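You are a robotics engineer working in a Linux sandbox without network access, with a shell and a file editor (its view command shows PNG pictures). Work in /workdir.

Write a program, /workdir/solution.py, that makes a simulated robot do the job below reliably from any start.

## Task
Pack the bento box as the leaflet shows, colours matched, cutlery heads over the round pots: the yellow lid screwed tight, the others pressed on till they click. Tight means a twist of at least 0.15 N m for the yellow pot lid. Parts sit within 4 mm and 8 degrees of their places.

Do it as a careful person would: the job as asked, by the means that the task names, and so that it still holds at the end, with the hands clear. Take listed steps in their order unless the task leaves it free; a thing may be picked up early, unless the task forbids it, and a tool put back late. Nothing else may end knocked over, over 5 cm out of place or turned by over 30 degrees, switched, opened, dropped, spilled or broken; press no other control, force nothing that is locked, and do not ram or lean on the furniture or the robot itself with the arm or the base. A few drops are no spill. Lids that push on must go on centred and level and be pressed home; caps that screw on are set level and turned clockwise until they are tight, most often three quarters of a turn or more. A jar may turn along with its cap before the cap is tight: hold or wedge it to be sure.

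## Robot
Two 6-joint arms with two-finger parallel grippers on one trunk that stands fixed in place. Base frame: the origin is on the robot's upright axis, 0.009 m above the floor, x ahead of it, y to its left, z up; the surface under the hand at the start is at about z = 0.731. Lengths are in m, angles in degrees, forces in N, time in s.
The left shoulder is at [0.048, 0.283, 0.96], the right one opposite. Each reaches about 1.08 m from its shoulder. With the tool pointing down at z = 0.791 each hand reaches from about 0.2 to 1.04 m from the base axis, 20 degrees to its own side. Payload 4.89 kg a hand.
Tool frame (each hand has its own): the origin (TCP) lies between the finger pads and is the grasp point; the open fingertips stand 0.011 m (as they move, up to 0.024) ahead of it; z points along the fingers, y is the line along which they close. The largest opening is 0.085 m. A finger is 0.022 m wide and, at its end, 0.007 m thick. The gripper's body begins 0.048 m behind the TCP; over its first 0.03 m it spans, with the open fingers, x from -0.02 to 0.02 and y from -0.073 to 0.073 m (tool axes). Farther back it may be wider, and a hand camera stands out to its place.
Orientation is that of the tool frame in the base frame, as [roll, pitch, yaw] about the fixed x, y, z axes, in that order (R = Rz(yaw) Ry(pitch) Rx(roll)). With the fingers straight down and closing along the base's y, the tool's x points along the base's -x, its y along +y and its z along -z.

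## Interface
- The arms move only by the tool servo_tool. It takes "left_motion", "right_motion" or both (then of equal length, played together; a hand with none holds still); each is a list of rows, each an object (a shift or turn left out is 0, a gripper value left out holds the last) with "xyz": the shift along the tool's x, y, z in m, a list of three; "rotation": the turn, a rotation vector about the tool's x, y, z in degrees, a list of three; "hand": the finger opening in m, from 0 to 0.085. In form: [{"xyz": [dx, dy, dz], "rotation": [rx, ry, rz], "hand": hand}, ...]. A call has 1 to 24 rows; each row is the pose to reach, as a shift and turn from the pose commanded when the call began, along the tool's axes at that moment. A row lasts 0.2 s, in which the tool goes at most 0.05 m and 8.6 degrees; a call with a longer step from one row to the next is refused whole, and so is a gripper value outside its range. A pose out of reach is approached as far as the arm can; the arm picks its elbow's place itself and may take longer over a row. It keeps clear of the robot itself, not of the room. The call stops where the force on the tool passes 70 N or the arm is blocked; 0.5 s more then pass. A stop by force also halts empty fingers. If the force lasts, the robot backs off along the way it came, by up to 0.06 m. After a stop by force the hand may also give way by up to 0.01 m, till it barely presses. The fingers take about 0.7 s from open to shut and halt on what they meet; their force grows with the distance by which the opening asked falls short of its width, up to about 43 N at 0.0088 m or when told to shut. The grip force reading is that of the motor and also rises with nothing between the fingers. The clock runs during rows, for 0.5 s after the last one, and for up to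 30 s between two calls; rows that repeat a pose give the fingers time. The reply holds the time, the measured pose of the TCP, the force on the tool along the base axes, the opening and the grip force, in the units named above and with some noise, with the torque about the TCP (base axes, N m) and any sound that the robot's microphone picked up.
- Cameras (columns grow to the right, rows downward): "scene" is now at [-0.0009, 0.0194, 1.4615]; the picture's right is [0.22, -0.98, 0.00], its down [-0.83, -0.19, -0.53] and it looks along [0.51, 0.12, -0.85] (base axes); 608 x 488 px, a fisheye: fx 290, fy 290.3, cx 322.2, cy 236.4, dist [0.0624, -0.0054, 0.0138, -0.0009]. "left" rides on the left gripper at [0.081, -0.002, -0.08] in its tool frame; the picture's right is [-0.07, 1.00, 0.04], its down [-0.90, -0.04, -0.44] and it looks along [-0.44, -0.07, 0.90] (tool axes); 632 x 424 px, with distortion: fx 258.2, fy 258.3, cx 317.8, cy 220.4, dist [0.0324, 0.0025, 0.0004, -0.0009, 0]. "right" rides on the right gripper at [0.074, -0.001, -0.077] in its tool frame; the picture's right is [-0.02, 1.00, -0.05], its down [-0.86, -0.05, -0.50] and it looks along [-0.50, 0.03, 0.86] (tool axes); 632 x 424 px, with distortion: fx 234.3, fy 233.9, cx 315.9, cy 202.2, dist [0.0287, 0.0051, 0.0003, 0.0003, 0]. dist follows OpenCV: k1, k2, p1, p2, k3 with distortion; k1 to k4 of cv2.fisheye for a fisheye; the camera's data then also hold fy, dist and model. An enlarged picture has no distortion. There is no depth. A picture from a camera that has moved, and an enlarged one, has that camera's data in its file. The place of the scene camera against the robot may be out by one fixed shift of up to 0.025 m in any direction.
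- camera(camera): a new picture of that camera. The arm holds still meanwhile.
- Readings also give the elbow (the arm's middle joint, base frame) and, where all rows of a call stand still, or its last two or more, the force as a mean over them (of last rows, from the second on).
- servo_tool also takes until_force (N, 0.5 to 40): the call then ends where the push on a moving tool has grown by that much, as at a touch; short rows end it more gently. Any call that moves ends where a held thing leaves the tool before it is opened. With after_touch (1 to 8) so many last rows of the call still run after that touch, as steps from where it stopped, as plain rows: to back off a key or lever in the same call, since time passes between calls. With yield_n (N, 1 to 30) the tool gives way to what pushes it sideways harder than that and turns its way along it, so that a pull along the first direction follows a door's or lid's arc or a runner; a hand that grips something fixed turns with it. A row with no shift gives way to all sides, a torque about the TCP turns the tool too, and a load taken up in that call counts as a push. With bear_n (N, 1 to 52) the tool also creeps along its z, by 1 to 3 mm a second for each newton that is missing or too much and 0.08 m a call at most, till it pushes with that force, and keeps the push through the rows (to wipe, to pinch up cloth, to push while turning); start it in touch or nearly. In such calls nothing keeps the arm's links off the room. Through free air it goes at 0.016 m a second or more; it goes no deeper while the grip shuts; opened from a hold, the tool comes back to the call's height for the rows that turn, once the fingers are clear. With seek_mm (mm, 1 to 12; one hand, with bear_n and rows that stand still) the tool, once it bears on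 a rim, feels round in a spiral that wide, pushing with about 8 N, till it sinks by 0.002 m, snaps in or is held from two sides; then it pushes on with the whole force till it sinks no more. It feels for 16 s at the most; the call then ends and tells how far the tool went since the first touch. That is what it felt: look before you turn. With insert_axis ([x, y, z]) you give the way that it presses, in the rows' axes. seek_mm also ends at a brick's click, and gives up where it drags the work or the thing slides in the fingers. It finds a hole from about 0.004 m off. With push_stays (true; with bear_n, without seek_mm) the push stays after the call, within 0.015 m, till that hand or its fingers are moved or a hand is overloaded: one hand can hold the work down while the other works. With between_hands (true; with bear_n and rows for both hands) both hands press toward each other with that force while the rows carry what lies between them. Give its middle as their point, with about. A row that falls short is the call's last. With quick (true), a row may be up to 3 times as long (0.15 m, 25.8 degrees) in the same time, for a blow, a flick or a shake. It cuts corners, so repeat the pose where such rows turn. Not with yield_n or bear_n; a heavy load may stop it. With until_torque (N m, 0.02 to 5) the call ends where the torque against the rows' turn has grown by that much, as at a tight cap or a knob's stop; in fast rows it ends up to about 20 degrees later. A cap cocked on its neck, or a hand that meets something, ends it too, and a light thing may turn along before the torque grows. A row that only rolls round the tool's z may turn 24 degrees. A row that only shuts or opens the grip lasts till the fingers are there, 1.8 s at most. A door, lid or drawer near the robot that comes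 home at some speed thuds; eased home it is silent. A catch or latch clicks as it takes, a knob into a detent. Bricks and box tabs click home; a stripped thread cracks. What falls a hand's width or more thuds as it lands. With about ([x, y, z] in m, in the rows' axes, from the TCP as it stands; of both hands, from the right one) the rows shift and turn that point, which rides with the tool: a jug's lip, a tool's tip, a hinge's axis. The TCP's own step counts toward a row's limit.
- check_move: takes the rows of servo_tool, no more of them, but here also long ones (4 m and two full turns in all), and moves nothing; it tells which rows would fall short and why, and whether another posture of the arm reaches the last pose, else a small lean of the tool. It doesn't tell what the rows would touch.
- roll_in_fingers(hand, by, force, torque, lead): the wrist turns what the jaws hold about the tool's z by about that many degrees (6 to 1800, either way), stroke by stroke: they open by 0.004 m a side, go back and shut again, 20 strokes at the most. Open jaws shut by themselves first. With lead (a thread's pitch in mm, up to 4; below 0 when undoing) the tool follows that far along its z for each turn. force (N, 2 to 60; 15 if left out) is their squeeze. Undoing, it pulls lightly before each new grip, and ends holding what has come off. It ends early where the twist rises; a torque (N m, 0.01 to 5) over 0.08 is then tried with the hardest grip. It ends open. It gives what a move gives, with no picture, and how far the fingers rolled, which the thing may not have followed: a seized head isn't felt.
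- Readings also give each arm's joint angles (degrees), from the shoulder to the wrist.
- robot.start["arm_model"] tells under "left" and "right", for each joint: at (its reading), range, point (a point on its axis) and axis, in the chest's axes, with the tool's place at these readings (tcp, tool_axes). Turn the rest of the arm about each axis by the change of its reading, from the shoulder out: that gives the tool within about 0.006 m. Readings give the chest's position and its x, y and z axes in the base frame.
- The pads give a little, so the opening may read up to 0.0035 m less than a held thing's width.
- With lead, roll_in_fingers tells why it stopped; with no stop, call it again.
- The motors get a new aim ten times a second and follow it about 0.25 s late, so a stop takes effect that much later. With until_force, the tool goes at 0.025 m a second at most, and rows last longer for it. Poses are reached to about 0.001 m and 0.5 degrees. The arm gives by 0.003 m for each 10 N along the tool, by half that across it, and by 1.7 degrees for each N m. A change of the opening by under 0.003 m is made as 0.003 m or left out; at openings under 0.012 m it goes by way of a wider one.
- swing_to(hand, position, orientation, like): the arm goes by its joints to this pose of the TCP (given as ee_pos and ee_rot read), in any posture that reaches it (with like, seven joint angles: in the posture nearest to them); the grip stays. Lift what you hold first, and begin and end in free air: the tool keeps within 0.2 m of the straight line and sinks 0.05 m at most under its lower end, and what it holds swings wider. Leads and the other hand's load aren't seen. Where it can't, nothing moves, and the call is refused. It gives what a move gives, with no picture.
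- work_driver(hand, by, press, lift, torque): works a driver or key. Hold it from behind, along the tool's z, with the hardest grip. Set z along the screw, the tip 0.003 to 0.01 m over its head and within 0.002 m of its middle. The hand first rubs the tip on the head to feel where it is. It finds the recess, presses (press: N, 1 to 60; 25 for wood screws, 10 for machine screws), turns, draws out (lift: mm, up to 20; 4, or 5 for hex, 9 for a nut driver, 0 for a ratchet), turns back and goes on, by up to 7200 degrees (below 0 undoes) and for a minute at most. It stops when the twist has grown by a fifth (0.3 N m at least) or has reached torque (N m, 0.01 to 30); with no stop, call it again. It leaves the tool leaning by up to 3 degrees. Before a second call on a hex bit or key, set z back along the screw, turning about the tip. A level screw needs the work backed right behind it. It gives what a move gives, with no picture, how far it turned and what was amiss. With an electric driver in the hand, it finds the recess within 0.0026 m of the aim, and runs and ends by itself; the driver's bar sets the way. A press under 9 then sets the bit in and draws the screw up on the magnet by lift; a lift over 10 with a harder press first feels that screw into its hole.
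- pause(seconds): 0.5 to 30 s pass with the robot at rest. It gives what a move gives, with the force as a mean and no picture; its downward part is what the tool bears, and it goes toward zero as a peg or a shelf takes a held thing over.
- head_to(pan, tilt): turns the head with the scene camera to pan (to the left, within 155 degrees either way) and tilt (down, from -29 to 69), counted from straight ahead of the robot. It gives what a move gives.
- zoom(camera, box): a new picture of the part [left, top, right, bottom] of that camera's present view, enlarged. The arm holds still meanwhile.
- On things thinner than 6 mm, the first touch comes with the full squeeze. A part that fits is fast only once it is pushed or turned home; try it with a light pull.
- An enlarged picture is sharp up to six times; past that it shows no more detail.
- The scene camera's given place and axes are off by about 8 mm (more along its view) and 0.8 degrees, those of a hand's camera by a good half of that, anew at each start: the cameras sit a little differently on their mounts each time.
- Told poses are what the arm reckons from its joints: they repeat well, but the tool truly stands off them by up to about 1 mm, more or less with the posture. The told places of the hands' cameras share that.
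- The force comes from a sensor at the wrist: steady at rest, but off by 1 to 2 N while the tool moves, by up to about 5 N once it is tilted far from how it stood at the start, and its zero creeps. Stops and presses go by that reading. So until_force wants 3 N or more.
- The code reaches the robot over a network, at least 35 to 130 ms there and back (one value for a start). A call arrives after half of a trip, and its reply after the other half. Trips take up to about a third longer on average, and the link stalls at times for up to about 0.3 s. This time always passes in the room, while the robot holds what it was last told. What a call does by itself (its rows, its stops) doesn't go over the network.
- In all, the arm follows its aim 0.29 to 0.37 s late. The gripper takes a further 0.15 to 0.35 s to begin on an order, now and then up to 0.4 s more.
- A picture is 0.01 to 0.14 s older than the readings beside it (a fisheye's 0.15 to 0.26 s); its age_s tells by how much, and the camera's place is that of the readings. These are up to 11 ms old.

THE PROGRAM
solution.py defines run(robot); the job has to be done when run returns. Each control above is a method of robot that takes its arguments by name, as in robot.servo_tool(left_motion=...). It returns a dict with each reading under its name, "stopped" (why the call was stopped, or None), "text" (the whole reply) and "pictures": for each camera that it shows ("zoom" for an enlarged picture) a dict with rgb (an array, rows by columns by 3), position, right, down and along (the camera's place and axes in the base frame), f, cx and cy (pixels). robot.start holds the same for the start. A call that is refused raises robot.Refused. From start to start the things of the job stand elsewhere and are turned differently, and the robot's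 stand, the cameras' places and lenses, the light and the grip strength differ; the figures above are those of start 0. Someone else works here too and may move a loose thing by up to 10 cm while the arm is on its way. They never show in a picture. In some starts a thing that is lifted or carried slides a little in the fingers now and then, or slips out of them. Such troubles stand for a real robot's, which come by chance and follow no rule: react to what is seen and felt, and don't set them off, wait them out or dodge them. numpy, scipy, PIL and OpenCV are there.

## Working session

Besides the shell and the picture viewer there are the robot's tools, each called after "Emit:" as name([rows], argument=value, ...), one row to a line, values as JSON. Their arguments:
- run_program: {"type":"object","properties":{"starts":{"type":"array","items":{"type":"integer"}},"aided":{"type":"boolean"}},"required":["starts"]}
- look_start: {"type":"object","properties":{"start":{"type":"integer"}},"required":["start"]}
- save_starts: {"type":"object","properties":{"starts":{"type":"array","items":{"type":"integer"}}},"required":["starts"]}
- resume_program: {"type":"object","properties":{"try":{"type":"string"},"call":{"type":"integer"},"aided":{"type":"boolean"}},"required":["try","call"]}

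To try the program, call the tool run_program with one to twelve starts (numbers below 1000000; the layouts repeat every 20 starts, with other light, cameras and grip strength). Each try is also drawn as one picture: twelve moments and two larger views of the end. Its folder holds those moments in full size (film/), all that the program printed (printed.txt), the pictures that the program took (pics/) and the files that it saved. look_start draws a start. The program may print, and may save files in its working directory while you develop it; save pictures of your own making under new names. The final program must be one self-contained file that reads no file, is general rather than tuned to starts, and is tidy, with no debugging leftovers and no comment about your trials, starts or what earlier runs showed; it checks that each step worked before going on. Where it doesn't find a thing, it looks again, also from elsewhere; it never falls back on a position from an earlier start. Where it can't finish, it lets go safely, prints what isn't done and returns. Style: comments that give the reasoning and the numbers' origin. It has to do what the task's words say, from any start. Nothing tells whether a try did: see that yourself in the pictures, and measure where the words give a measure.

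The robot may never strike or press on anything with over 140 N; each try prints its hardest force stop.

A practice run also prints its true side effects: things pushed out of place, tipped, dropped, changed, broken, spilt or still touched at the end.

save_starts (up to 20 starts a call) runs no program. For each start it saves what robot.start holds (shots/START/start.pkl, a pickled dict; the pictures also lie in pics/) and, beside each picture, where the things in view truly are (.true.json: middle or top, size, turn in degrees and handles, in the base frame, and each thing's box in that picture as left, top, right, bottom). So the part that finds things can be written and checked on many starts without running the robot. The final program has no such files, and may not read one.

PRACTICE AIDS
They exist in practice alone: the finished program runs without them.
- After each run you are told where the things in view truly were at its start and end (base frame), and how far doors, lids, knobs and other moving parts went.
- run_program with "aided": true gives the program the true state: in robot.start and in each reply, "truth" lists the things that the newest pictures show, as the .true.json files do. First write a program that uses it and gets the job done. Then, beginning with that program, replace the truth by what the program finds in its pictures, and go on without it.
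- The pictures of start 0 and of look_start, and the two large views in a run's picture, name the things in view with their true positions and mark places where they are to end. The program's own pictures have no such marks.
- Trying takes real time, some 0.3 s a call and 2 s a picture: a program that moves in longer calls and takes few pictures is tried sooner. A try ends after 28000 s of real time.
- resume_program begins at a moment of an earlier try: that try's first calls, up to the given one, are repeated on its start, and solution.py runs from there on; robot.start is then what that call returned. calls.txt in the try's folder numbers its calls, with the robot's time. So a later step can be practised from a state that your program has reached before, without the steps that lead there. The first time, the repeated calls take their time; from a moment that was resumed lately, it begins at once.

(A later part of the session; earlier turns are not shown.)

```bash
cd /workdir && cat src/b_vision.py src/d_scene.py | head -c 29000
```

```text
# ---------------------------------------------------------------------------------- pictures

def tip_reach(opening):
    """How far the fingertips stand ahead of the TCP: they swing on links 57.5 mm long, from
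    11 mm when open to 24 mm when shut."""
    return np.sqrt(0.0575 ** 2 - (opening / 2 - 0.0055) ** 2) - 0.033


def gripper_blocks(opening):
    """The gripper as blocks (x, y and z ranges in the tool frame): pads, their backs, the
    knuckles 38 mm above the tips, the links, the palm, and the camera with the wrist."""
    inner, tip = opening / 2, tip_reach(opening)
    finger = [((-0.011, 0.011), (inner, inner + 0.007), (tip - 0.038, tip)),
              ((-0.008, 0.008), (inner, inner + 0.014), (tip - 0.038, tip - 0.006)),
              ((-0.015, 0.015), (inner + 0.001, inner + 0.036), (tip - 0.06, tip - 0.038)),
              ((-0.02, 0.02), (min(inner, 0.01), min(inner + 0.048, 0.073)), (-0.08, tip - 0.06)),
              ((-0.02, 0.02), (0.01, 0.073), (-0.08, tip - 0.075))]
    mirrored = [(x, (-y[1], -y[0]), z) for x, y, z in finger]
    return finger + mirrored + [((-0.02, 0.02), (-0.04, 0.04), (-0.08, -0.048)),
                                ((-0.06, 0.105), (-0.04, 0.04), (-0.3, -0.072))]


def sample(image, pixels):
    flat = np.ascontiguousarray(pixels, np.float32).reshape(-1, pixels.shape[-2], 2)
    parts = [cv2.remap(image, flat[k:k + 30000], None, cv2.INTER_LINEAR)
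             for k in range(0, len(flat), 30000)]      # remap takes under 2 ** 15 rows
    return np.concatenate(parts).reshape(pixels.shape[:-1] + image.shape[2:])


class Picture:
    """An enlarged, and so undistorted, picture.  camera.error corrects the told camera pose."""

    def __init__(self, data, camera):
        self.rgb = data['rgb'].astype(np.float32) / 255
        # A bright camera clips the ice pack's blue; it is restored from the other two channels.
        r, g, b = np.moveaxis(self.rgb, -1, 0)
        b[:] = np.where(b > 0.94, np.maximum(b, g + 0.7 * (g - r)), b)
        self.smooth = cv2.GaussianBlur(self.rgb, (0, 0), 1.0)
        self.f, self.centre = data['f'], np.array([data['cx'], data['cy']])
        self.told, self.camera = told_pose(data), camera
        self.clear = np.zeros(self.rgb.shape[:2], np.uint8)
        self.clear[3:-3, 3:-3] = 1

    @property
    def pose(self):
        return self.told @ self.camera.error

    def pixels(self, points):
        """Where points given in the camera's frame are seen."""
        return self.f * points[..., :2] / np.maximum(points[..., 2:], 0.004) + self.centre

    def project(self, points):
        return self.pixels(apply(inverse(self.pose), points))

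    def shows(self, pixels):
        return sample(self.clear, pixels) > 0

    def hide(self, points):
        """Leave out of all fits what lies behind the hull of these points."""
        hull = cv2.convexHull(np.clip(self.project(points), -20000, 20000).astype(np.int32))
        cv2.fillConvexPoly(self.clear, hull, 0)

    def coloured(self, pixels, colour):
        rgb = sample(self.smooth, pixels)
        hsv = cv2.cvtColor(rgb.reshape(-1, 1, 3), cv2.COLOR_RGB2HSV).reshape(rgb.shape)
        return has_colour(hsv, colour)


def told_pose(data):
    pose = pose_of(data['position'])
    pose[:3, :3] = Rotation.from_matrix(
        np.c_[data['right'], data['down'], data['along']]).as_matrix()
    return pose


def cue_values(rgb, cues):
    """Each edge sample's own cue; the samples run along the first axis."""
    values = np.zeros(rgb.shape[:-1], np.float32)
    for index, cue in enumerate(CUES.values()):
        if (cues == index).any():
            values[cues == index] = cue(*np.moveaxis(rgb[cues == index], -1, 0))
    return values


# ------------------------------------------------------------------------------- edge fitting

def find_edges(picture, pixels, normals, cues, reach):
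    """Along each normal, the offset in pixels of the edge where the cue falls, or NaN."""
    steps = np.arange(-np.ceil(reach) - 3, np.ceil(reach) + 3.1, 0.5)
    line = pixels[:, None] + steps[:, None] * normals[:, None]
    aside = (normals[:, ::-1] * (1.2, -1.2))[:, None]
    profile = sum(sample(picture.rgb, line + k * aside) for k in (-1, 0, 1)) / 3
    profile = gaussian_filter1d(profile, 1.0, axis=1)
    value, clear = cue_values(profile, cues), picture.shows(line)
    fall = ((value[:, :-6] - value[:, 6:]) * (clear[:, :-6] & clear[:, 6:]))[:, 3:-3]
    best = (np.sqrt(np.maximum(fall, 0)) * (1 - 0.4 * abs(steps[6:-6]) / reach)).argmax(1)
    rows = np.arange(len(pixels))
    # The cue is not linear in the colours, so the edge's exact place is the middle of the
    # colour change itself.
    change = np.diff(profile[rows[:, None], best[:, None] + np.arange(1, 12)], axis=1)
    weight = np.maximum((change * change.sum(1, keepdims=True)).sum(2), 0) ** 2 + 1e-20
    offset = steps[best + 6] + (weight * np.arange(-2.25, 2.5, 0.5)).sum(1) / weight.sum(1)
    return np.where(fall[rows, best] > 0.05, offset, np.nan)


class Matches:
    """A shape's contour points paired with the edges found near them in one picture."""

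    def __init__(self, shape, picture, to_camera, reach):
        points, across, contour = shape.outline(inverse(to_camera)[:3, 3])
        pixels = picture.pixels(apply(to_camera, points))
        seen = contour & picture.shows(pixels)
        self.picture, self.expected = picture, shape.side[seen]
        points, pixels = points[seen], pixels[seen]
        along = picture.pixels(apply(to_camera, points + shape.along[seen])) - pixels
        outward = picture.pixels(apply(to_camera, points + across[seen])) - pixels
        normals = unit(along[:, ::-1] * (1, -1))
        per_mm = (normals * outward).sum(1)
        normals, per_mm = normals * np.sign(per_mm)[:, None], abs(per_mm)
        offset = np.zeros(0)
        if seen.any():
            offset = find_edges(picture, pixels, normals, shape.cue[seen],
                                max(2.0, reach * np.median(per_mm)))
        found = np.isfinite(offset)
        self.sides, self.points = self.expected[found], points[found]
        self.normals, self.per_mm = normals[found], per_mm[found]
        self.edges = pixels[found] + offset[found, None] * self.normals

    def misses(self, to_camera):
        """Distances to the edges in mm (a pixel counts as 0.6 mm at the most)."""
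        pixels = self.picture.pixels(apply(to_camera, self.points))
        return ((pixels - self.edges) * self.normals).sum(1) / np.maximum(self.per_mm, 1.7)


def fit_edges(shape, pictures, to_camera, spread, reach):
    """Fit the numbers x in to_camera(x, picture), each known beforehand to within its spread.

    The search narrows from reach (mm) down to 1 mm.  Returns x and the support: the share of the
    contour in view that then lies on an edge, with a short end worth as much as a long side.
    """
    # The last unknown is a swelling of the whole outline, as blur and bloom cause it.
    spread = np.append(spread, 0.15)
    x = np.zeros(len(spread))

    def misses(x):
        *numbers, swelling = x * spread
        return swelling + np.concatenate([m.misses(to_camera(np.array(numbers), m.picture))
                                          for m in matches])

    for width in [reach] + [w for w in (8.0, 5.0, 3.0, 1.8) if w < reach] + [1.0, 1.0]:
        matches = [Matches(shape, p, to_camera((x * spread)[:-1], p), width) for p in pictures]
        for _ in range(5):
            miss = misses(x)
            if len(miss) < 8:
                return (x * spread)[:-1], 0.0
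            slope = np.array([misses(x + 1e-3 * e) - miss for e in np.eye(len(x))]).T / 1e-3
            weight = 1 / (1 + (miss / (0.35 * width)) ** 2) ** 2
            # Neighbouring edge points err alike: a picture counts as 40 points good to 0.15 mm.
            weight *= min(1, 40 * len(pictures) / len(miss)) / (0.15 * width) ** 2
            x -= np.linalg.solve((slope.T * weight) @ slope + np.eye(len(x)),
                                 (slope.T * weight) @ miss + x)
    hits = np.concatenate([m.sides for m in matches])[abs(misses(x)) < 0.45]
    expected = np.bincount(np.concatenate([m.expected for m in matches]))
    worth = np.minimum(expected, max(8, expected.sum() / 7))
    return (x * spread)[:-1], (worth[hits] / expected[hits]).sum() / worth.sum()


def sized(pose, scale):
    """The map from a shape's nominal millimetres to metres."""
    return pose @ np.diag([scale * MM] * 3 + [1])


def fit_pose(shape, scale, pictures, pose, shift, turn, reach=5.0, pivot=None):
    """Refine a pose that is known to within shift (mm) and turn (degrees) in a pivot's axes."""
    pivot = pose if pivot is None else pivot
    from_pivot = inverse(pivot) @ pose
    views = {picture: inverse(picture.pose) @ pivot for picture in pictures}
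    model = sized(from_pivot, scale)
    x, support = fit_edges(shape, pictures, lambda x, p: views[p] @ twist(x[:3], x[3:]) @ model,
                           np.r_[np.multiply(shift, MM), np.radians(turn)], reach)
    return pivot @ twist(x[:3], x[3:]) @ from_pivot, support


def fit_standing(shape, scale, pictures, pose, reach=5.0, rise=0.3):
    """Refine the pose of a thing that stands level at a known height."""
    return fit_pose(shape, scale, pictures, pose, (8, 8, rise),
                    (0, 0, 8 if shape.symmetry else 0), reach)


def colour_match(shape, scale, picture, pose):
    """The share of the shape's worst patch that shows its colour."""
    shares = []
    eye = apply(inverse(sized(pose, scale)), picture.pose[:3, 3])
    for colour, points, facing in shape.patches:
        if unit(eye - points[0]) @ facing > 0.3:
            pixels = picture.project(apply(sized(pose, scale), points))
            seen = picture.shows(pixels)
            shares.append((picture.coloured(pixels, colour) & seen).sum()
                          / max(seen.sum(), 0.5 * len(points)))
    return min(shares, default=0)


def fit_askew(shape, scale, picture, pose):
    """(quality, pose) of a part that is seen about where it would stand at pose, but may rest
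    partly or wholly on a lid or the like."""
    top = shape.height * scale * MM * UP
    pose = pose_of(0.008 * unit(picture.pose[:3, 3] - pose[:3, 3] - top)) @ pose
    tilts = np.degrees(7 / shape.half[::-1].clip(22))
    fits = [fit_pose(shape, scale, [picture], pose @ pivoted(top, (*(tilts * way), 0)), (8, 8, 5),
                     (*tilts, 8 if shape.symmetry else 0)) for way in product((-1, 0, 1), repeat=2)]
    pose, support = max(fits, key=lambda entry: entry[1])
    return support * colour_match(shape, scale, picture, pose), pose


def contour_match(shape, scale, picture, poses, gap, samples):
    """For each pose, how clearly the cue falls from gap mm inside the contour to gap outside."""
    every = np.linspace(0, len(shape.points) - 1, samples).astype(int)
    to_camera = inverse(picture.pose) @ sized(poses, scale)
    points, across, contour = shape.outline(inverse(to_camera)[:, :3, 3], every)
    turns, shifts = to_camera[:, :3, :3].swapaxes(1, 2), to_camera[:, None, :3, 3]
    pixels = np.array([picture.pixels((points + out * across) @ turns + shifts)
                       for out in (-min(gap, 0.6 * shape.half.min()), gap)])
    seen = contour & picture.shows(pixels).all(0)
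    values = cue_values(np.moveaxis(sample(picture.smooth, pixels), 2, 0), shape.cue[every])
    fall = np.clip((values[:, 0] - values[:, 1]).T / 0.25, 0, 1) * seen
    return fall.sum(1) / np.maximum(seen.sum(1), 0.7 * contour.sum(1) + 1)


def coloured_poses(shape, scale, picture, region, z, step):
    """Those of a grid of standing poses at which most of each patch shows its colour."""
    pad = int(np.linalg.norm(shape.half) * scale / step) + 1
    grid = np.meshgrid(*(np.arange(low - pad * step * MM, high + pad * step * MM, step * MM)
                         for low, high in region), indexing='ij')
    places = np.dstack([*grid, np.full(grid[0].shape, z)])
    patches, maps = [entry[:2] for entry in shape.patches if entry[2][2] == 1], []
    for colour, points in patches:
        pixels = picture.project(places + points[0, 2] * scale * MM * UP)
        seen, coloured = picture.shows(pixels), picture.coloured(pixels, colour)
        if colour in ('white', 'orange'):       # the table may share these tints, but is darker
            light = sample(picture.smooth, pixels).max(2)
            across = 2 * int((shape.half.min() + shape.height) / step) + 5
            coloured &= light > 1.2 * minimum_filter(light, across)
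        maps.append(np.array([coloured & seen, seen], np.uint8))
    places = places[pad:-pad, pad:-pad]
    rows, columns = places.shape[:2]
    turns = max(1, round(np.radians(shape.symmetry) * shape.half.max() / (1.3 * step)))
    poses = []
    for turn in (pose_of(yaw=k * shape.symmetry / turns) for k in range(turns)):
        chosen = np.ones((rows, columns), bool)
        for (_, points), marks in zip(patches, maps):
            cells = np.rint(apply(turn, points)[:, :2] * scale / step).astype(int) + pad
            hits, views = sum(marks[:, i:i + rows, j:j + columns] for i, j in cells)
            chosen &= (hits > 0.7 * views) & (views > 0.45 * len(cells))
        poses.append(np.tile(turn, (chosen.sum(), 1, 1)))
        poses[-1][:, :3, 3] = places[chosen]
    return np.concatenate(poses)


def search(shape, scale, picture, region, z, step=4.0, rise=0.3, count=4):
    """Where a shape stands at height z within region (x and y ranges), as (quality, pose), best
    first.  A grid of poses is thinned by colour, then by contour, and the best are fitted."""
    step = min(step, 1.2 * shape.half.min())    # or a divider would fall between the grid's lines
    poses = coloured_poses(shape, scale, picture, region, z, step)
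    if not len(poses):
        return []
    for samples in (18, 70):
        scores = np.concatenate([
            contour_match(shape, scale, picture, poses[k:k + 2000], 0.7 * step, samples)
            for k in range(0, len(poses), 2000)])
        best = np.argsort(-scores)[:2000]
        poses, scores = poses[best], scores[best]
    found = []

    def fit(guess, reach):
        pose, support = fit_standing(shape, scale, [picture], guess, reach, rise)
        found.append((support * colour_match(shape, scale, picture, pose), pose))
        found.sort(key=lambda entry: -entry[0])

    while len(found) < count and scores.max() > 0.15:
        guess = poses[scores.argmax()]
        near = np.linalg.norm(poses[:, :2, 3] - guess[:2, 3], axis=1) < 4 * step * MM
        if shape.symmetry == 360:
            near &= poses[:, :2, 0] @ guess[:2, 0] > 0
        scores[near] = 0
        fit(guess, 1.3 * step)
    for (_, best), along in product(found[:1], (-2.5, 2.5)):    # its ends may be on wrong edges
        fit(best @ pose_of((along * MM, 0, 0)), 1.8)
    return found


# ------------------------------------------------------------------------------ the work place

NOMINAL_TABLE = 0.735       # about where the task puts the table; measured before any grasp
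WORK_AREA = ((0.22, 0.95), (-0.72, 0.66))       # x and y: the table within the hands' reach
FOUND = 0.5                 # a search's quality from which a part counts as found
LIKELY = 0.4                # ... and from which it is worth a close look
LEAN = twist((0, 0, 0), (0, np.radians(30), 0))     # of the leaflet, about its foot line
DOTS = Shape(BOX_HALF, 14.5, BOX_HEIGHT, 360,
             [marking('dot', oval(11, 11, seat), FLOOR + 0.3) for seat in SEATS.values()],
             [patch('teal', (-78, -40, 40, 78), (-43, 0, 43), FLOOR)]
             + [patch(colour, *np.add.outer(SEATS[colour], (-3, 3)), FLOOR)
                for colour in ('green', 'red')])


def around(pose, distance):
    return [(middle - distance, middle + distance) for middle in pose[:2, 3]]


def across_leaflet(foot, picture, points):
    """How far aside of the leaflet's middle the lines of sight to these points cross its plane."""
    eye, points = (apply(inverse(foot @ LEAN), v).T for v in (picture.pose[:3, 3], points))
    return eye[1] + (points[1] - eye[1]) * eye[0] / (eye[0] - points[0])


class Workplace:
    """What is known of the table: its height, the scale, the box and the loose parts."""

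    def __init__(self, robot):
        self.robot = robot
        self.hands = [Hand(robot, 'left'), Hand(robot, 'right')]
        self.head = Camera(robot, 'scene')
        self.table, self.scale, self.box = NOMINAL_TABLE, 1.0, None
        self.loose = []         # (name, pose) of the parts that lie on the table
        self.disproved = []     # ... and of those that a close look did not bear out
        self.leaflet, self.leaflet_half = pose_of((2, 0, 0)), 0.0     # out of the way until seen

    @property
    def mm(self):
        """One nominal millimetre in metres."""
        return self.scale * MM

    @property
    def clear_height(self):
        """TCP height at which the shut fingertips pass 20 mm over the box, the tallest part."""
        return self.table + BOX_HEIGHT * self.mm + 0.045

    def hull(self, shape, pose, margin=0.0):
        """Points round a thing's foot and top, margin mm further out."""
        grown = shape.hull + margin * np.sign(shape.hull) * (1, 1, 0)
        return apply(sized(pose, self.scale), grown)

    def set_wrist(self, hand, flipped):
        if hand.flipped != flipped:
            hand.flip(self.clear_height + 0.07)     # the swing may sink by 50 mm

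    def park(self, hand):
        """Out of the other arm's way and of the head camera's view."""
        self.set_wrist(hand, False)
        if np.linalg.norm(hand.position - hand.parking[:3, 3]) > 0.02:
            hand.travel(hand.parking, self.clear_height + 0.03)

    def other(self, hand):
        return self.hands[hand.side == 'left']

    def make_ready(self, hand, flipped=False):
        self.park(self.other(hand))
        self.set_wrist(hand, flipped)

    def head_picture(self, points):
        return self.head.enlarge(told_pose(self.head.lens), points)

    def head_pictures(self):
        """The work area in overlapping enlargements of about a pixel to the millimetre."""
        for hand in self.hands:
            self.park(hand)
        xs, (y_low, y_high) = WORK_AREA
        return [self.head_picture(list(product(xs, (middle - 0.3, middle + 0.3), [self.table])))
                for middle in np.linspace(y_low + 0.3, y_high - 0.3, 3)]

    def teal_spots(self, pictures):
        """Middles of the large teal areas (the box and its lid), those without a handle first."""
        (x_low, x_high), (y_low, y_high) = WORK_AREA
        grid = np.mgrid[x_low:x_high:0.005, y_low:y_high:0.005]
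        places = np.dstack([*grid, np.full(grid[0].shape, self.table + 0.035)])
        teal, white = (sum(p.coloured(p.project(places), colour) for p in pictures) > 0
                       for colour in ('teal', 'white'))
        share = cv2.GaussianBlur(teal - 3.0 * white, (0, 0), 8)
        spots = []
        while len(spots) < 3 and share.max() > 0.3:
            spots.append(places.reshape(-1, 3)[share.argmax()])
            share[np.linalg.norm(places - spots[-1], axis=2) < 0.16] = 0
        return spots

    def spot_dots(self, hand, middle, yaw, height, aside):
        """Look into the empty box from a given side.  Returns the picture and the box's pose and
        scale that explain its dots, or None."""
        over = pose_of((*middle[:2], self.table + height), yaw)
        hand.travel(over @ pose_of((0.01, aside, 0)) @ DOWNWARD, self.clear_height, opening=0.085)
        corners = [(x, y, 0.06 - height) for x in (-0.12, 0.13) for y in (-0.13, 0.13)]
        picture = hand.look(apply(over, corners), margin=7 * MM)
        found = [(quality, pose, scale) for scale in (0.94, 1.0, 1.06)
                 for quality, pose in search(DOTS, scale, picture, around(over, 0.12), self.table,
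                                             step=6.0, rise=15.0, count=1)]
        quality, pose, scale = max(found, key=lambda entry: entry[0], default=(0, None, None))
        return (picture, pose, scale) if quality > FOUND else None

    def calibrate(self, hand, middle):
        """Find how the hand's camera really sits, with the box's pose and the scale.

        Turning the wrist shows the camera's offset from the tool's axis, shifting it gives the
        scale, and a touch on the box's floor gives the offset along the axis.
        """
        self.make_ready(hand)
        views = []
        for yaw, height, aside in ((0, 0.24, 0), (0, 0.2, 0.08), (0, 0.2, -0.08),
                                   (-100, 0.19, 0), (0, 0.14, 0), (100, 0.19, 0)):
            if yaw > 0:     # the last view then shows that the box has stood still meanwhile
                floor = self.touch_floor(hand, views[-1][1])
            view = self.spot_dots(hand, middle, yaw, height, aside)
            if view is None and not views:
                raise Setback('the box is not where it seemed to be')
            if view:
                views.append(view)
                middle = view[1][:3, 3]
        pictures = [view[0] for view in views]
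        guess = pose_of((*middle[:2], self.table), yaw_of(views[-1][1]))
        dots = np.array([(*seat, FLOOR) for seat in SEATS.values()])
        seen = np.array([p.project(apply(sized(pose, scale), dots)) for p, pose, scale in views])
        # The camera's error (5 mm and half a degree), the box's pose, the scale.
        spread = np.array([0.005] * 3 + [0.01] * 3 + [0.03, 0.03, 0.02, 0.1, 0.1])

        def to_camera(x, picture):
            return (inverse(picture.told @ twist(x[:3], x[3:6]))
                    @ sized(guess @ twist(x[6:9], (0, 0, x[9])), 1 + x[10]))

        def misses(x):
            pixels = [p.pixels(apply(to_camera(x, p), dots)) for p in pictures]
            return np.r_[(pixels - seen).ravel(), x / spread]

        rough = least_squares(misses, np.zeros(11), x_scale=spread)
        fine, support = fit_edges(EMPTY_BOX, pictures, lambda x, p: to_camera(rough.x + x, p),
                                  spread, 3.0)
        if len(views) < 5 or abs(rough.fun).max() > 5 or support < 0.6:
            raise Setback('the views of the box do not agree')
        x = rough.x + fine
        box, scale = guess @ twist(x[6:9], (0, 0, x[9])), 1 + x[10]
        rise = floor - FLOOR * scale * MM - box[2, 3]
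        along_tool = inverse(hand.mount) @ pose_of((0, 0, -rise)) @ hand.mount
        hand.camera.error = along_tool @ twist(x[:3], x[3:6])
        self.box, self.scale = raised(box, rise), scale
        self.table = self.box[2, 3]
        return scale

    def touch_floor(self, hand, box):
        """The height of the box's floor, felt where the seats leave the most of it free.  Of two
        touches the lower counts, in case one should meet a seat's ring."""
        heights = []
        for aside in (0.008, 0.02):
            above = tool_pose((*apply(box, (aside, 0, 0))[:2], self.clear_height + 0.02),
                              wrap(yaw_of(box) + 90, 180))
            hand.move(above, opening=0.02)
            met = hand.feel(raised(above, -0.08), step=5 * MM)
            if met or hand.feel(raised(above, -0.14), 3.0, 1.5 * MM):
                heights.append(hand.position[2] - tip_reach(0.02))
            hand.move(above)
        if not heights or abs(min(heights) - box[2, 3]) > 0.035:
            raise Setback("the box's floor was not felt")
        return min(heights)

    def box_guesses(self):
        """Where the box may be: where it was, where the head sees teal, or anywhere ahead."""
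        if self.box is not None:
            yield self.box[:3, 3]
        for count in (1, 2, 3):
            yield from self.teal_spots(self.head_pictures())[:count]
        yield from (np.array((x, y, 0)) for x in (0.5, 0.66) for y in (0, 0.2, -0.2))

    def set_up(self):
        """Calibrate the cameras, and see where everything lies."""
        scales = []
        for hand in self.hands:
            for middle in self.box_guesses():
                try:
                    scales.append(self.calibrate(hand, middle))
                    break
                except Setback as setback:
                    print(f'{setback}; looking again')
            else:
                raise Setback('the empty box was not found')
        self.scale = np.mean(scales)
        pictures = self.head_pictures()
        self.calibrate_head()
        self.spot_leaflet()
        self.survey(pictures, {upright(name) for name in SHAPES})

    def calibrate_head(self):
        """The head camera's shift follows from where it sees the box."""
        told = told_pose(self.head.lens)
        picture = self.head_picture(self.hull(BOX, self.box, 60))
        for quality, seen in search(BOX, self.scale, picture, around(self.box, 0.07), self.table,
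                                    step=8.0, rise=15.0)[:1]:
            if quality > FOUND:
                self.head.error = inverse(told) @ pose_of(self.box[:3, 3] - seen[:3, 3]) @ told

    def spot_leaflet(self):
        """The hands have to keep off the leaflet, the largest white area behind the box.
        Notes the middle of its foot line and its half width."""
        picture = self.head_picture(list(product((0.6, 1.15), (-0.55, 0.55), [self.table])))
        grid = np.mgrid[0.6:1.15:0.003, -0.55:0.55:0.003]
        places = np.dstack([*grid, np.full(grid[0].shape, self.table)])
        paleness = sample(picture.smooth, picture.project(places)).min(2)
        white = paleness > 0.7 * np.percentile(paleness, 92)
        areas = label(uniform_filter(1.0 * white, 5) > 0.5)[0]      # across its ruled lines
        white = areas == 1 + np.bincount(areas.ravel(), minlength=2)[1:].argmax()
        front = places[white & (white.cumsum(0) == 1)]
        if not 0.35 < 0.003 * len(front) < 0.8:
            return      # unseen, it is still felt: the hands go down on guard
        # Parts may hide stretches of the foot: the line with the most points on it is taken.
        foot = max((pose_of(point, yaw) for point in front[::5] for yaw in range(-25, 26)),
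                   key=lambda line: (abs(apply(inverse(line), front)[:, 0]) < 0.003).sum())
        low, high = np.percentile(across_leaflet(foot, picture, places[white]), (10, 90))
        self.leaflet = foot @ pose_of((0, (low + high) / 2, 0))
        self.leaflet_half = (high - low) / 2 / 0.8

    def leaflet_gap(self, points):
        """How far the points keep off the leaflet's stand, less what the head may be out by."""
        x, y, _ = apply(inverse(self.leaflet @ LEAN), points).T
        return np.maximum(-x, abs(y) - self.leaflet_half).min() - 0.005

    def spot_box(self, pictures):
        """Find the box anew after it has been moved.  Where only a corner of it shows, a box
        across it would fit as well, so a turn counts against a match."""
        found = [(quality - abs(wrap(yaw_of(pose) - yaw_of(self.box), 180)) / 200, pose)
                 for picture in pictures for quality, pose in search(
                     BOX, self.scale, picture, around(self.box, 0.15), self.table, step=6.0)
                 if quality > FOUND]
        if found:
            self.note_box(max(found, key=lambda entry: entry[0])[1])

    def note_box(self, pose):
        """Its outline is the same both ways round; the way that the dots showed is kept."""
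        self.box = pose_of((*pose[:2, 3], self.table),
                           yaw_of(self.box) + wrap(yaw_of(pose) - yaw_of(self.box), 180))

    def stand_height(self, name):
        """The dividers stand 5.5 mm up, in the slots of their rack."""
        return self.table + (5.5 * self.mm if name == 'divider' else 0)

    def find(self, name, picture, region, z, **options):
        """Where a part is seen, as (quality, pose).  The leaflet's edge is no divider."""
        return [(quality, at_height(pose, z))
                for quality, pose in search(SHAPES[name], self.scale, picture, region, z, **options)
                if upright(name) != 'divider' or (inverse(self.leaflet) @ pose)[0, 3] < 0
                or abs(across_leaflet(self.leaflet, picture, pose[:3, 3] + 0.044 * UP))
                > self.leaflet_half + 0.015]

    def on_other_part(self, name, pose):
        """Whether a third of the part's outline would lie on a part that has been noted."""
        hull = self.hull(SHAPES[name], pose)
        return any((abs(apply(inverse(sized(place, self.scale)), hull)[:, :2])
                    < SHAPES[other].half + 4).all(1).mean() > 1 / 3 or apart(pose, place) < 0.022
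                   for other, place in self.loose)

    def distrust(self, name, pose):
        """Each sighting that was not borne out weakens the later ones, most at the same place."""
        return sum(0.3 if apart(pose, place) < 0.022 else 0.07
                   for other, place in self.disproved if other == upright(name))

    def survey(self, pictures, names):
        """Note where the nam
```

```bash
cd /workdir && sed -n '/def survey/,$p' src/d_scene.py; cat src/c_hands.py
```

```text
    def survey(self, pictures, names):
        """Note where the named parts are seen.  Each place goes to the shape that fits it best,
        to a divider last, as the white edges of other parts may pass for one."""
        for picture in pictures:        # so that a part counts even if the box hides half of it
            picture.hide(self.hull(BOX, self.box, 2)[len(BOX.footprint):])
        found = [(quality - self.distrust(name, pose), name, pose)
                 for name, picture in product(names, pictures)
                 for quality, pose in self.find(name, picture, WORK_AREA, self.stand_height(name),
                                                rise=8.0, count=6)
                 if any(hand.distance(pose) < REACH for hand in self.hands)]
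        self.loose = []
        for quality, name, pose in sorted(found, key=lambda e: (e[1] == 'divider') / 5 - e[0]):
            missing = sum(other == name for other, _ in self.loose) < 1 + (name == 'divider')
            if missing and quality > LIKELY and not self.on_other_part(name, pose):
                self.loose.append((name, pose))


# --------------------------------------------------------------------------- cameras and hands

DOWNWARD = np.diag([-1.0, 1.0, -1.0, 1.0])     # the tool at yaw 0: its camera on the robot's side
WRIST_RANGE = 168.0     # the last joint turns 175 degrees either way
REACH = 0.9             # from the shoulder's axis, with the tool pointing down
FLIPPED_REACH = 0.46    # ... and with the wrist flipped, where a joint meets its end sooner
CREEP = 2 * MM          # per row: at 10 mm/s a touch stops the arm before the force builds up
LANDING = np.array([0.8 * MM] * 3 + [0.45] * 3)    # it moves in steps of 1 mm and 0.5 degrees
TOUCH = 4.0             # N; the reading is off by up to 2 N while the tool moves


def tool_pose(position, yaw):
    return pose_of(position, yaw) @ DOWNWARD


def backed(tool, distance):
    return tool @ pose_of((0, 0, -distance))


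class Camera:
    def __init__(self, robot, name):
        self.robot, self.name = robot, name
        self.lens = robot.start['pictures'][name]
        self.error = np.eye(4)

    def enlarge(self, told, points):
        """A picture of the part of the view that holds the points; with None, of all of it."""
        lens = self.lens
        size = np.array(lens['rgb'].shape[1::-1])
        low, high = np.zeros(2), size
        if points is not None:
            rays = apply(inverse(told @ self.error), points)
            rays = np.clip(rays / np.maximum(rays[:, 2:], 0.01), (-2, -2, 1), (2, 2, 1))
            matrix = np.array([[lens['f'], 0, lens['cx']],
                               [0, lens.get('fy', lens['f']), lens['cy']], [0, 0, 1]], float)
            model = cv2.fisheye if lens.get('model') == 'fisheye' else cv2
            pixels = model.projectPoints(rays[None], np.zeros(3), np.zeros(3), matrix,
                                         np.array(lens.get('dist', [0] * 4), float))[0]
            low = np.clip(pixels.reshape(-1, 2).min(0), 0, size - 60)
            high = np.clip(pixels.reshape(-1, 2).max(0), low + 60, size)
        reply = self.robot.zoom(camera=self.name, box=[int(v) for v in (*low, *high)])
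        return Picture(reply['pictures']['zoom'], self)


class Hand:
    """One arm.  pose is the measured pose of its tool, aim the commanded one."""

    def __init__(self, robot, side):
        self.robot, self.side, self.sign = robot, side, 1 if side == 'left' else -1
        self.camera = Camera(robot, side)
        self.shoulder = np.array(robot.start['arm_model'][side]['point'][0][:2])
        self.parking = tool_pose((0.45, 0.42 * self.sign, 1.05), 0)
        self.clicks, self.holding, self.aim = 0, None, np.eye(4)
        self.read(robot.start)
        self.aim = self.pose
        self.mount = inverse(self.pose) @ told_pose(self.camera.lens)

    def read(self, reply):
        self.pose = pose_of(reply[f'{self.side}_ee_pos'])
        self.pose[:3, :3] = Rotation.from_euler('xyz', reply[f'{self.side}_ee_rot'],
                                                degrees=True).as_matrix()
        self.force = np.array(reply[f'{self.side}_wrist_force'])
        self.opening = reply[f'{self.side}_gripper_width']
        self.joints = np.array(reply[f'{self.side}_joint angles'])
        self.stopped = reply['stopped']
        self.clicks += bool(re.search('heard:.*(click|snap)', reply['text']))
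        # The arm lands anywhere within LANDING of its aim.  Chasing that would double the error,
        # so only a larger miss is taken in full as a change of the aim.
        miss = np.r_[apply(inverse(self.aim), self.position), turn_between(self.aim, self.pose)]
        miss *= np.where(abs(miss) > LANDING, 1, 0.2)
        self.aim = self.aim @ twist(miss[:3], np.radians(miss[3:]))

    @property
    def position(self):
        return self.pose[:3, 3]

    @property
    def flipped(self):
        """Whether the hand hangs 0.1 m behind its wrist, and not ahead of it."""
        return self.joints[5] < 0

    def heading(self, position):
        """The yaw at which the wrist joint is in its middle; the hand hangs 0.134 m inward of
        the arm's plane."""
        x, y = position[:2] - self.shoulder
        inward = self.sign * np.arcsin(min(1, 0.134 / np.hypot(x, y)))
        return np.degrees(np.arctan2(y, x) + inward) + 180 * self.flipped

    def wrist(self, pose):
        return wrap(yaw_of(pose) - self.heading(pose[:3, 3]))

    def distance(self, pose):
        """Of the wrist, 0.25 m behind the TCP, from the shoulder's axis."""
        return np.linalg.norm(backed(pose, 0.25)[:2, 3] - self.shoulder)

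    def is_near(self, pose):
        """At the table's level the arm gets within 0.28 m of its shoulder's axis only flipped."""
        return self.distance(pose) < 0.29

    def flip(self, height):
        """Swing the wrist over, which also turns the hand by half a turn."""
        position = np.r_[self.shoulder + (0.3, 0), height]
        yaw = self.heading(position)
        self.travel(tool_pose(position, yaw), height)
        like = self.joints - np.sign(self.joints[5]) * np.array((0, 0, 0, 0, 180, 180, 0))
        self.aim = tool_pose(position, yaw + 180)
        self.order(self.robot.swing_to, hand=self.side, position=position.tolist(),
                   orientation=[180, 0, float(wrap(yaw))], like=like.tolist())

    def order(self, control, **arguments):
        try:
            self.read(control(**arguments))
        except self.robot.Refused as refusal:
            self.aim = self.pose
            raise Setback(f'a move of the {self.side} hand was refused: {refusal}') from refusal

    def send(self, rows, **options):
        self.order(self.robot.servo_tool, **{f'{self.side}_motion': rows}, **options)
        if self.holding and 'left the tool' in (self.stopped or ''):
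            raise Setback(f'the {self.holding} slipped in the fingers')

    def follow(self, poses, opening=None, **options):
        """Play poses as rows.  Returns whether the arm got through without a stop."""
        for first in range(0, len(poses), 24):
            rows = [{'xyz': apply(inverse(self.aim), pose[:3, 3]).tolist(),
                     'rotation': turn_between(self.aim, pose).tolist()}
                    for pose in poses[first:first + 24]]
            self.aim = goal = poses[first + len(rows) - 1]
            if opening is not None:
                rows[0]['hand'] = float(np.clip(opening, 0, 0.085))
            self.send(rows, **options)
            if self.stopped:
                return False
            if np.linalg.norm(self.position - goal[:3, 3]) > 0.01:
                raise Setback(f'the {self.side} hand does not reach that far')
        return True

    def line(self, start, end, step):
        """Poses from start to end, turning the way that the wrist joint allows."""
        yaws = [self.heading(pose[:3, 3]) + self.wrist(pose) for pose in (start, end)]
        leans = [turn_between(tool_pose((0, 0, 0), yaw), pose)
                 for yaw, pose in zip(yaws, (start, end))]
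        turn = abs(yaws[1] - yaws[0]) + np.linalg.norm(leans[1] - leans[0])
        shift = end[:3, 3] - start[:3, 3]
        # 7 degrees a row keep the 24 rows of a call under half a turn.
        count = int(np.ceil(max(1, np.linalg.norm(shift) / step, turn / 7)))
        return [tool_pose(start[:3, 3] + t * shift, yaws[0] + t * (yaws[1] - yaws[0]))
                @ twist((0, 0, 0), np.radians(leans[0] + t * (leans[1] - leans[0])))
                for t in np.arange(1, count + 1) / count]

    def move(self, *waypoints, step=0.035, opening=None):
        """Through free air; the last pose is repeated so that the arm is at rest afterwards."""
        poses = [pose for start, end in zip((self.aim, *waypoints), waypoints)
                 for pose in self.line(start, end, step)]
        while not self.follow(poses + poses[-1:], opening):
            # A thing that both fingertips merely leant on also counts as held, and as lost.
            if 'left the tool' not in self.stopped:
                raise Setback(f'the {self.side} hand was stopped on its way')
            poses = poses[np.argmin([np.linalg.norm(pose - self.aim) for pose in poses]):]

    def feel(self, goal, force=TOUCH, step=CREEP):
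        """Creep toward the goal.  Returns whether something was met."""
        return not self.follow(self.line(self.aim, goal, step), until_force=force)

    def rise(self, by, step=0.015):
        self.move(raised(self.aim, by), step=step)

    def travel(self, goal, height, opening=None):
        """Up to the height, across, and down to the goal."""
        over = [raised(pose, max(0, height - pose[2, 3])) for pose in (self.aim, goal)]
        self.move(*over, goal, opening=opening)

    def fingers(self, opening):
        """The second row covers the gripper's delay."""
        self.send([{'hand': float(np.clip(opening, 0, 0.085))}] * 2)

    def bear(self, force, rows=8, **options):
        """Press along the fingers, standing still."""
        self.send([{'xyz': [0, 0, 0]}] * rows, bear_n=force, **options)

    def screw(self, angle, force, torque):
        """Turn clockwise while bearing down.  Returns whether the twist grew by the torque."""
        self.bear(force, 4)
        self.send([{'rotation': [0, 0, turn]} for turn in range(6, angle + 1, 6)],
                  bear_n=force, until_torque=torque)
        return 'torque' in (self.stopped or '')

    def relax(self):
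        """Take the load off the arm, which gives by 0.3 mm a newton along the tool and by half
        that across it."""
        load = self.pose[:3, :3].T @ self.force
        if np.linalg.norm(load) > 3:
            self.send([{'xyz': (load * (0.15, 0.15, 0.3) * MM * t).tolist()} for t in (0.5, 1, 1)])

    def lift_off(self):
        self.relax()
        self.rise(0.015)

    def look(self, points=None, margin=0.3 * MM, cover=None):
        """A picture with the fingers masked, and cover, the hull of what they hold.  margin allows
        for the camera's unknown place."""
        picture = self.camera.enlarge(self.pose @ self.mount, points)
        for block in gripper_blocks(self.opening)[:-1]:
            x, y, z = np.add(block, (-margin, margin))
            picture.hide(apply(self.pose, [(i, j, k) for i in x for j in y for k in z]))
        if cover is not None:
            picture.hide(apply(self.pose, cover))
        return picture
```

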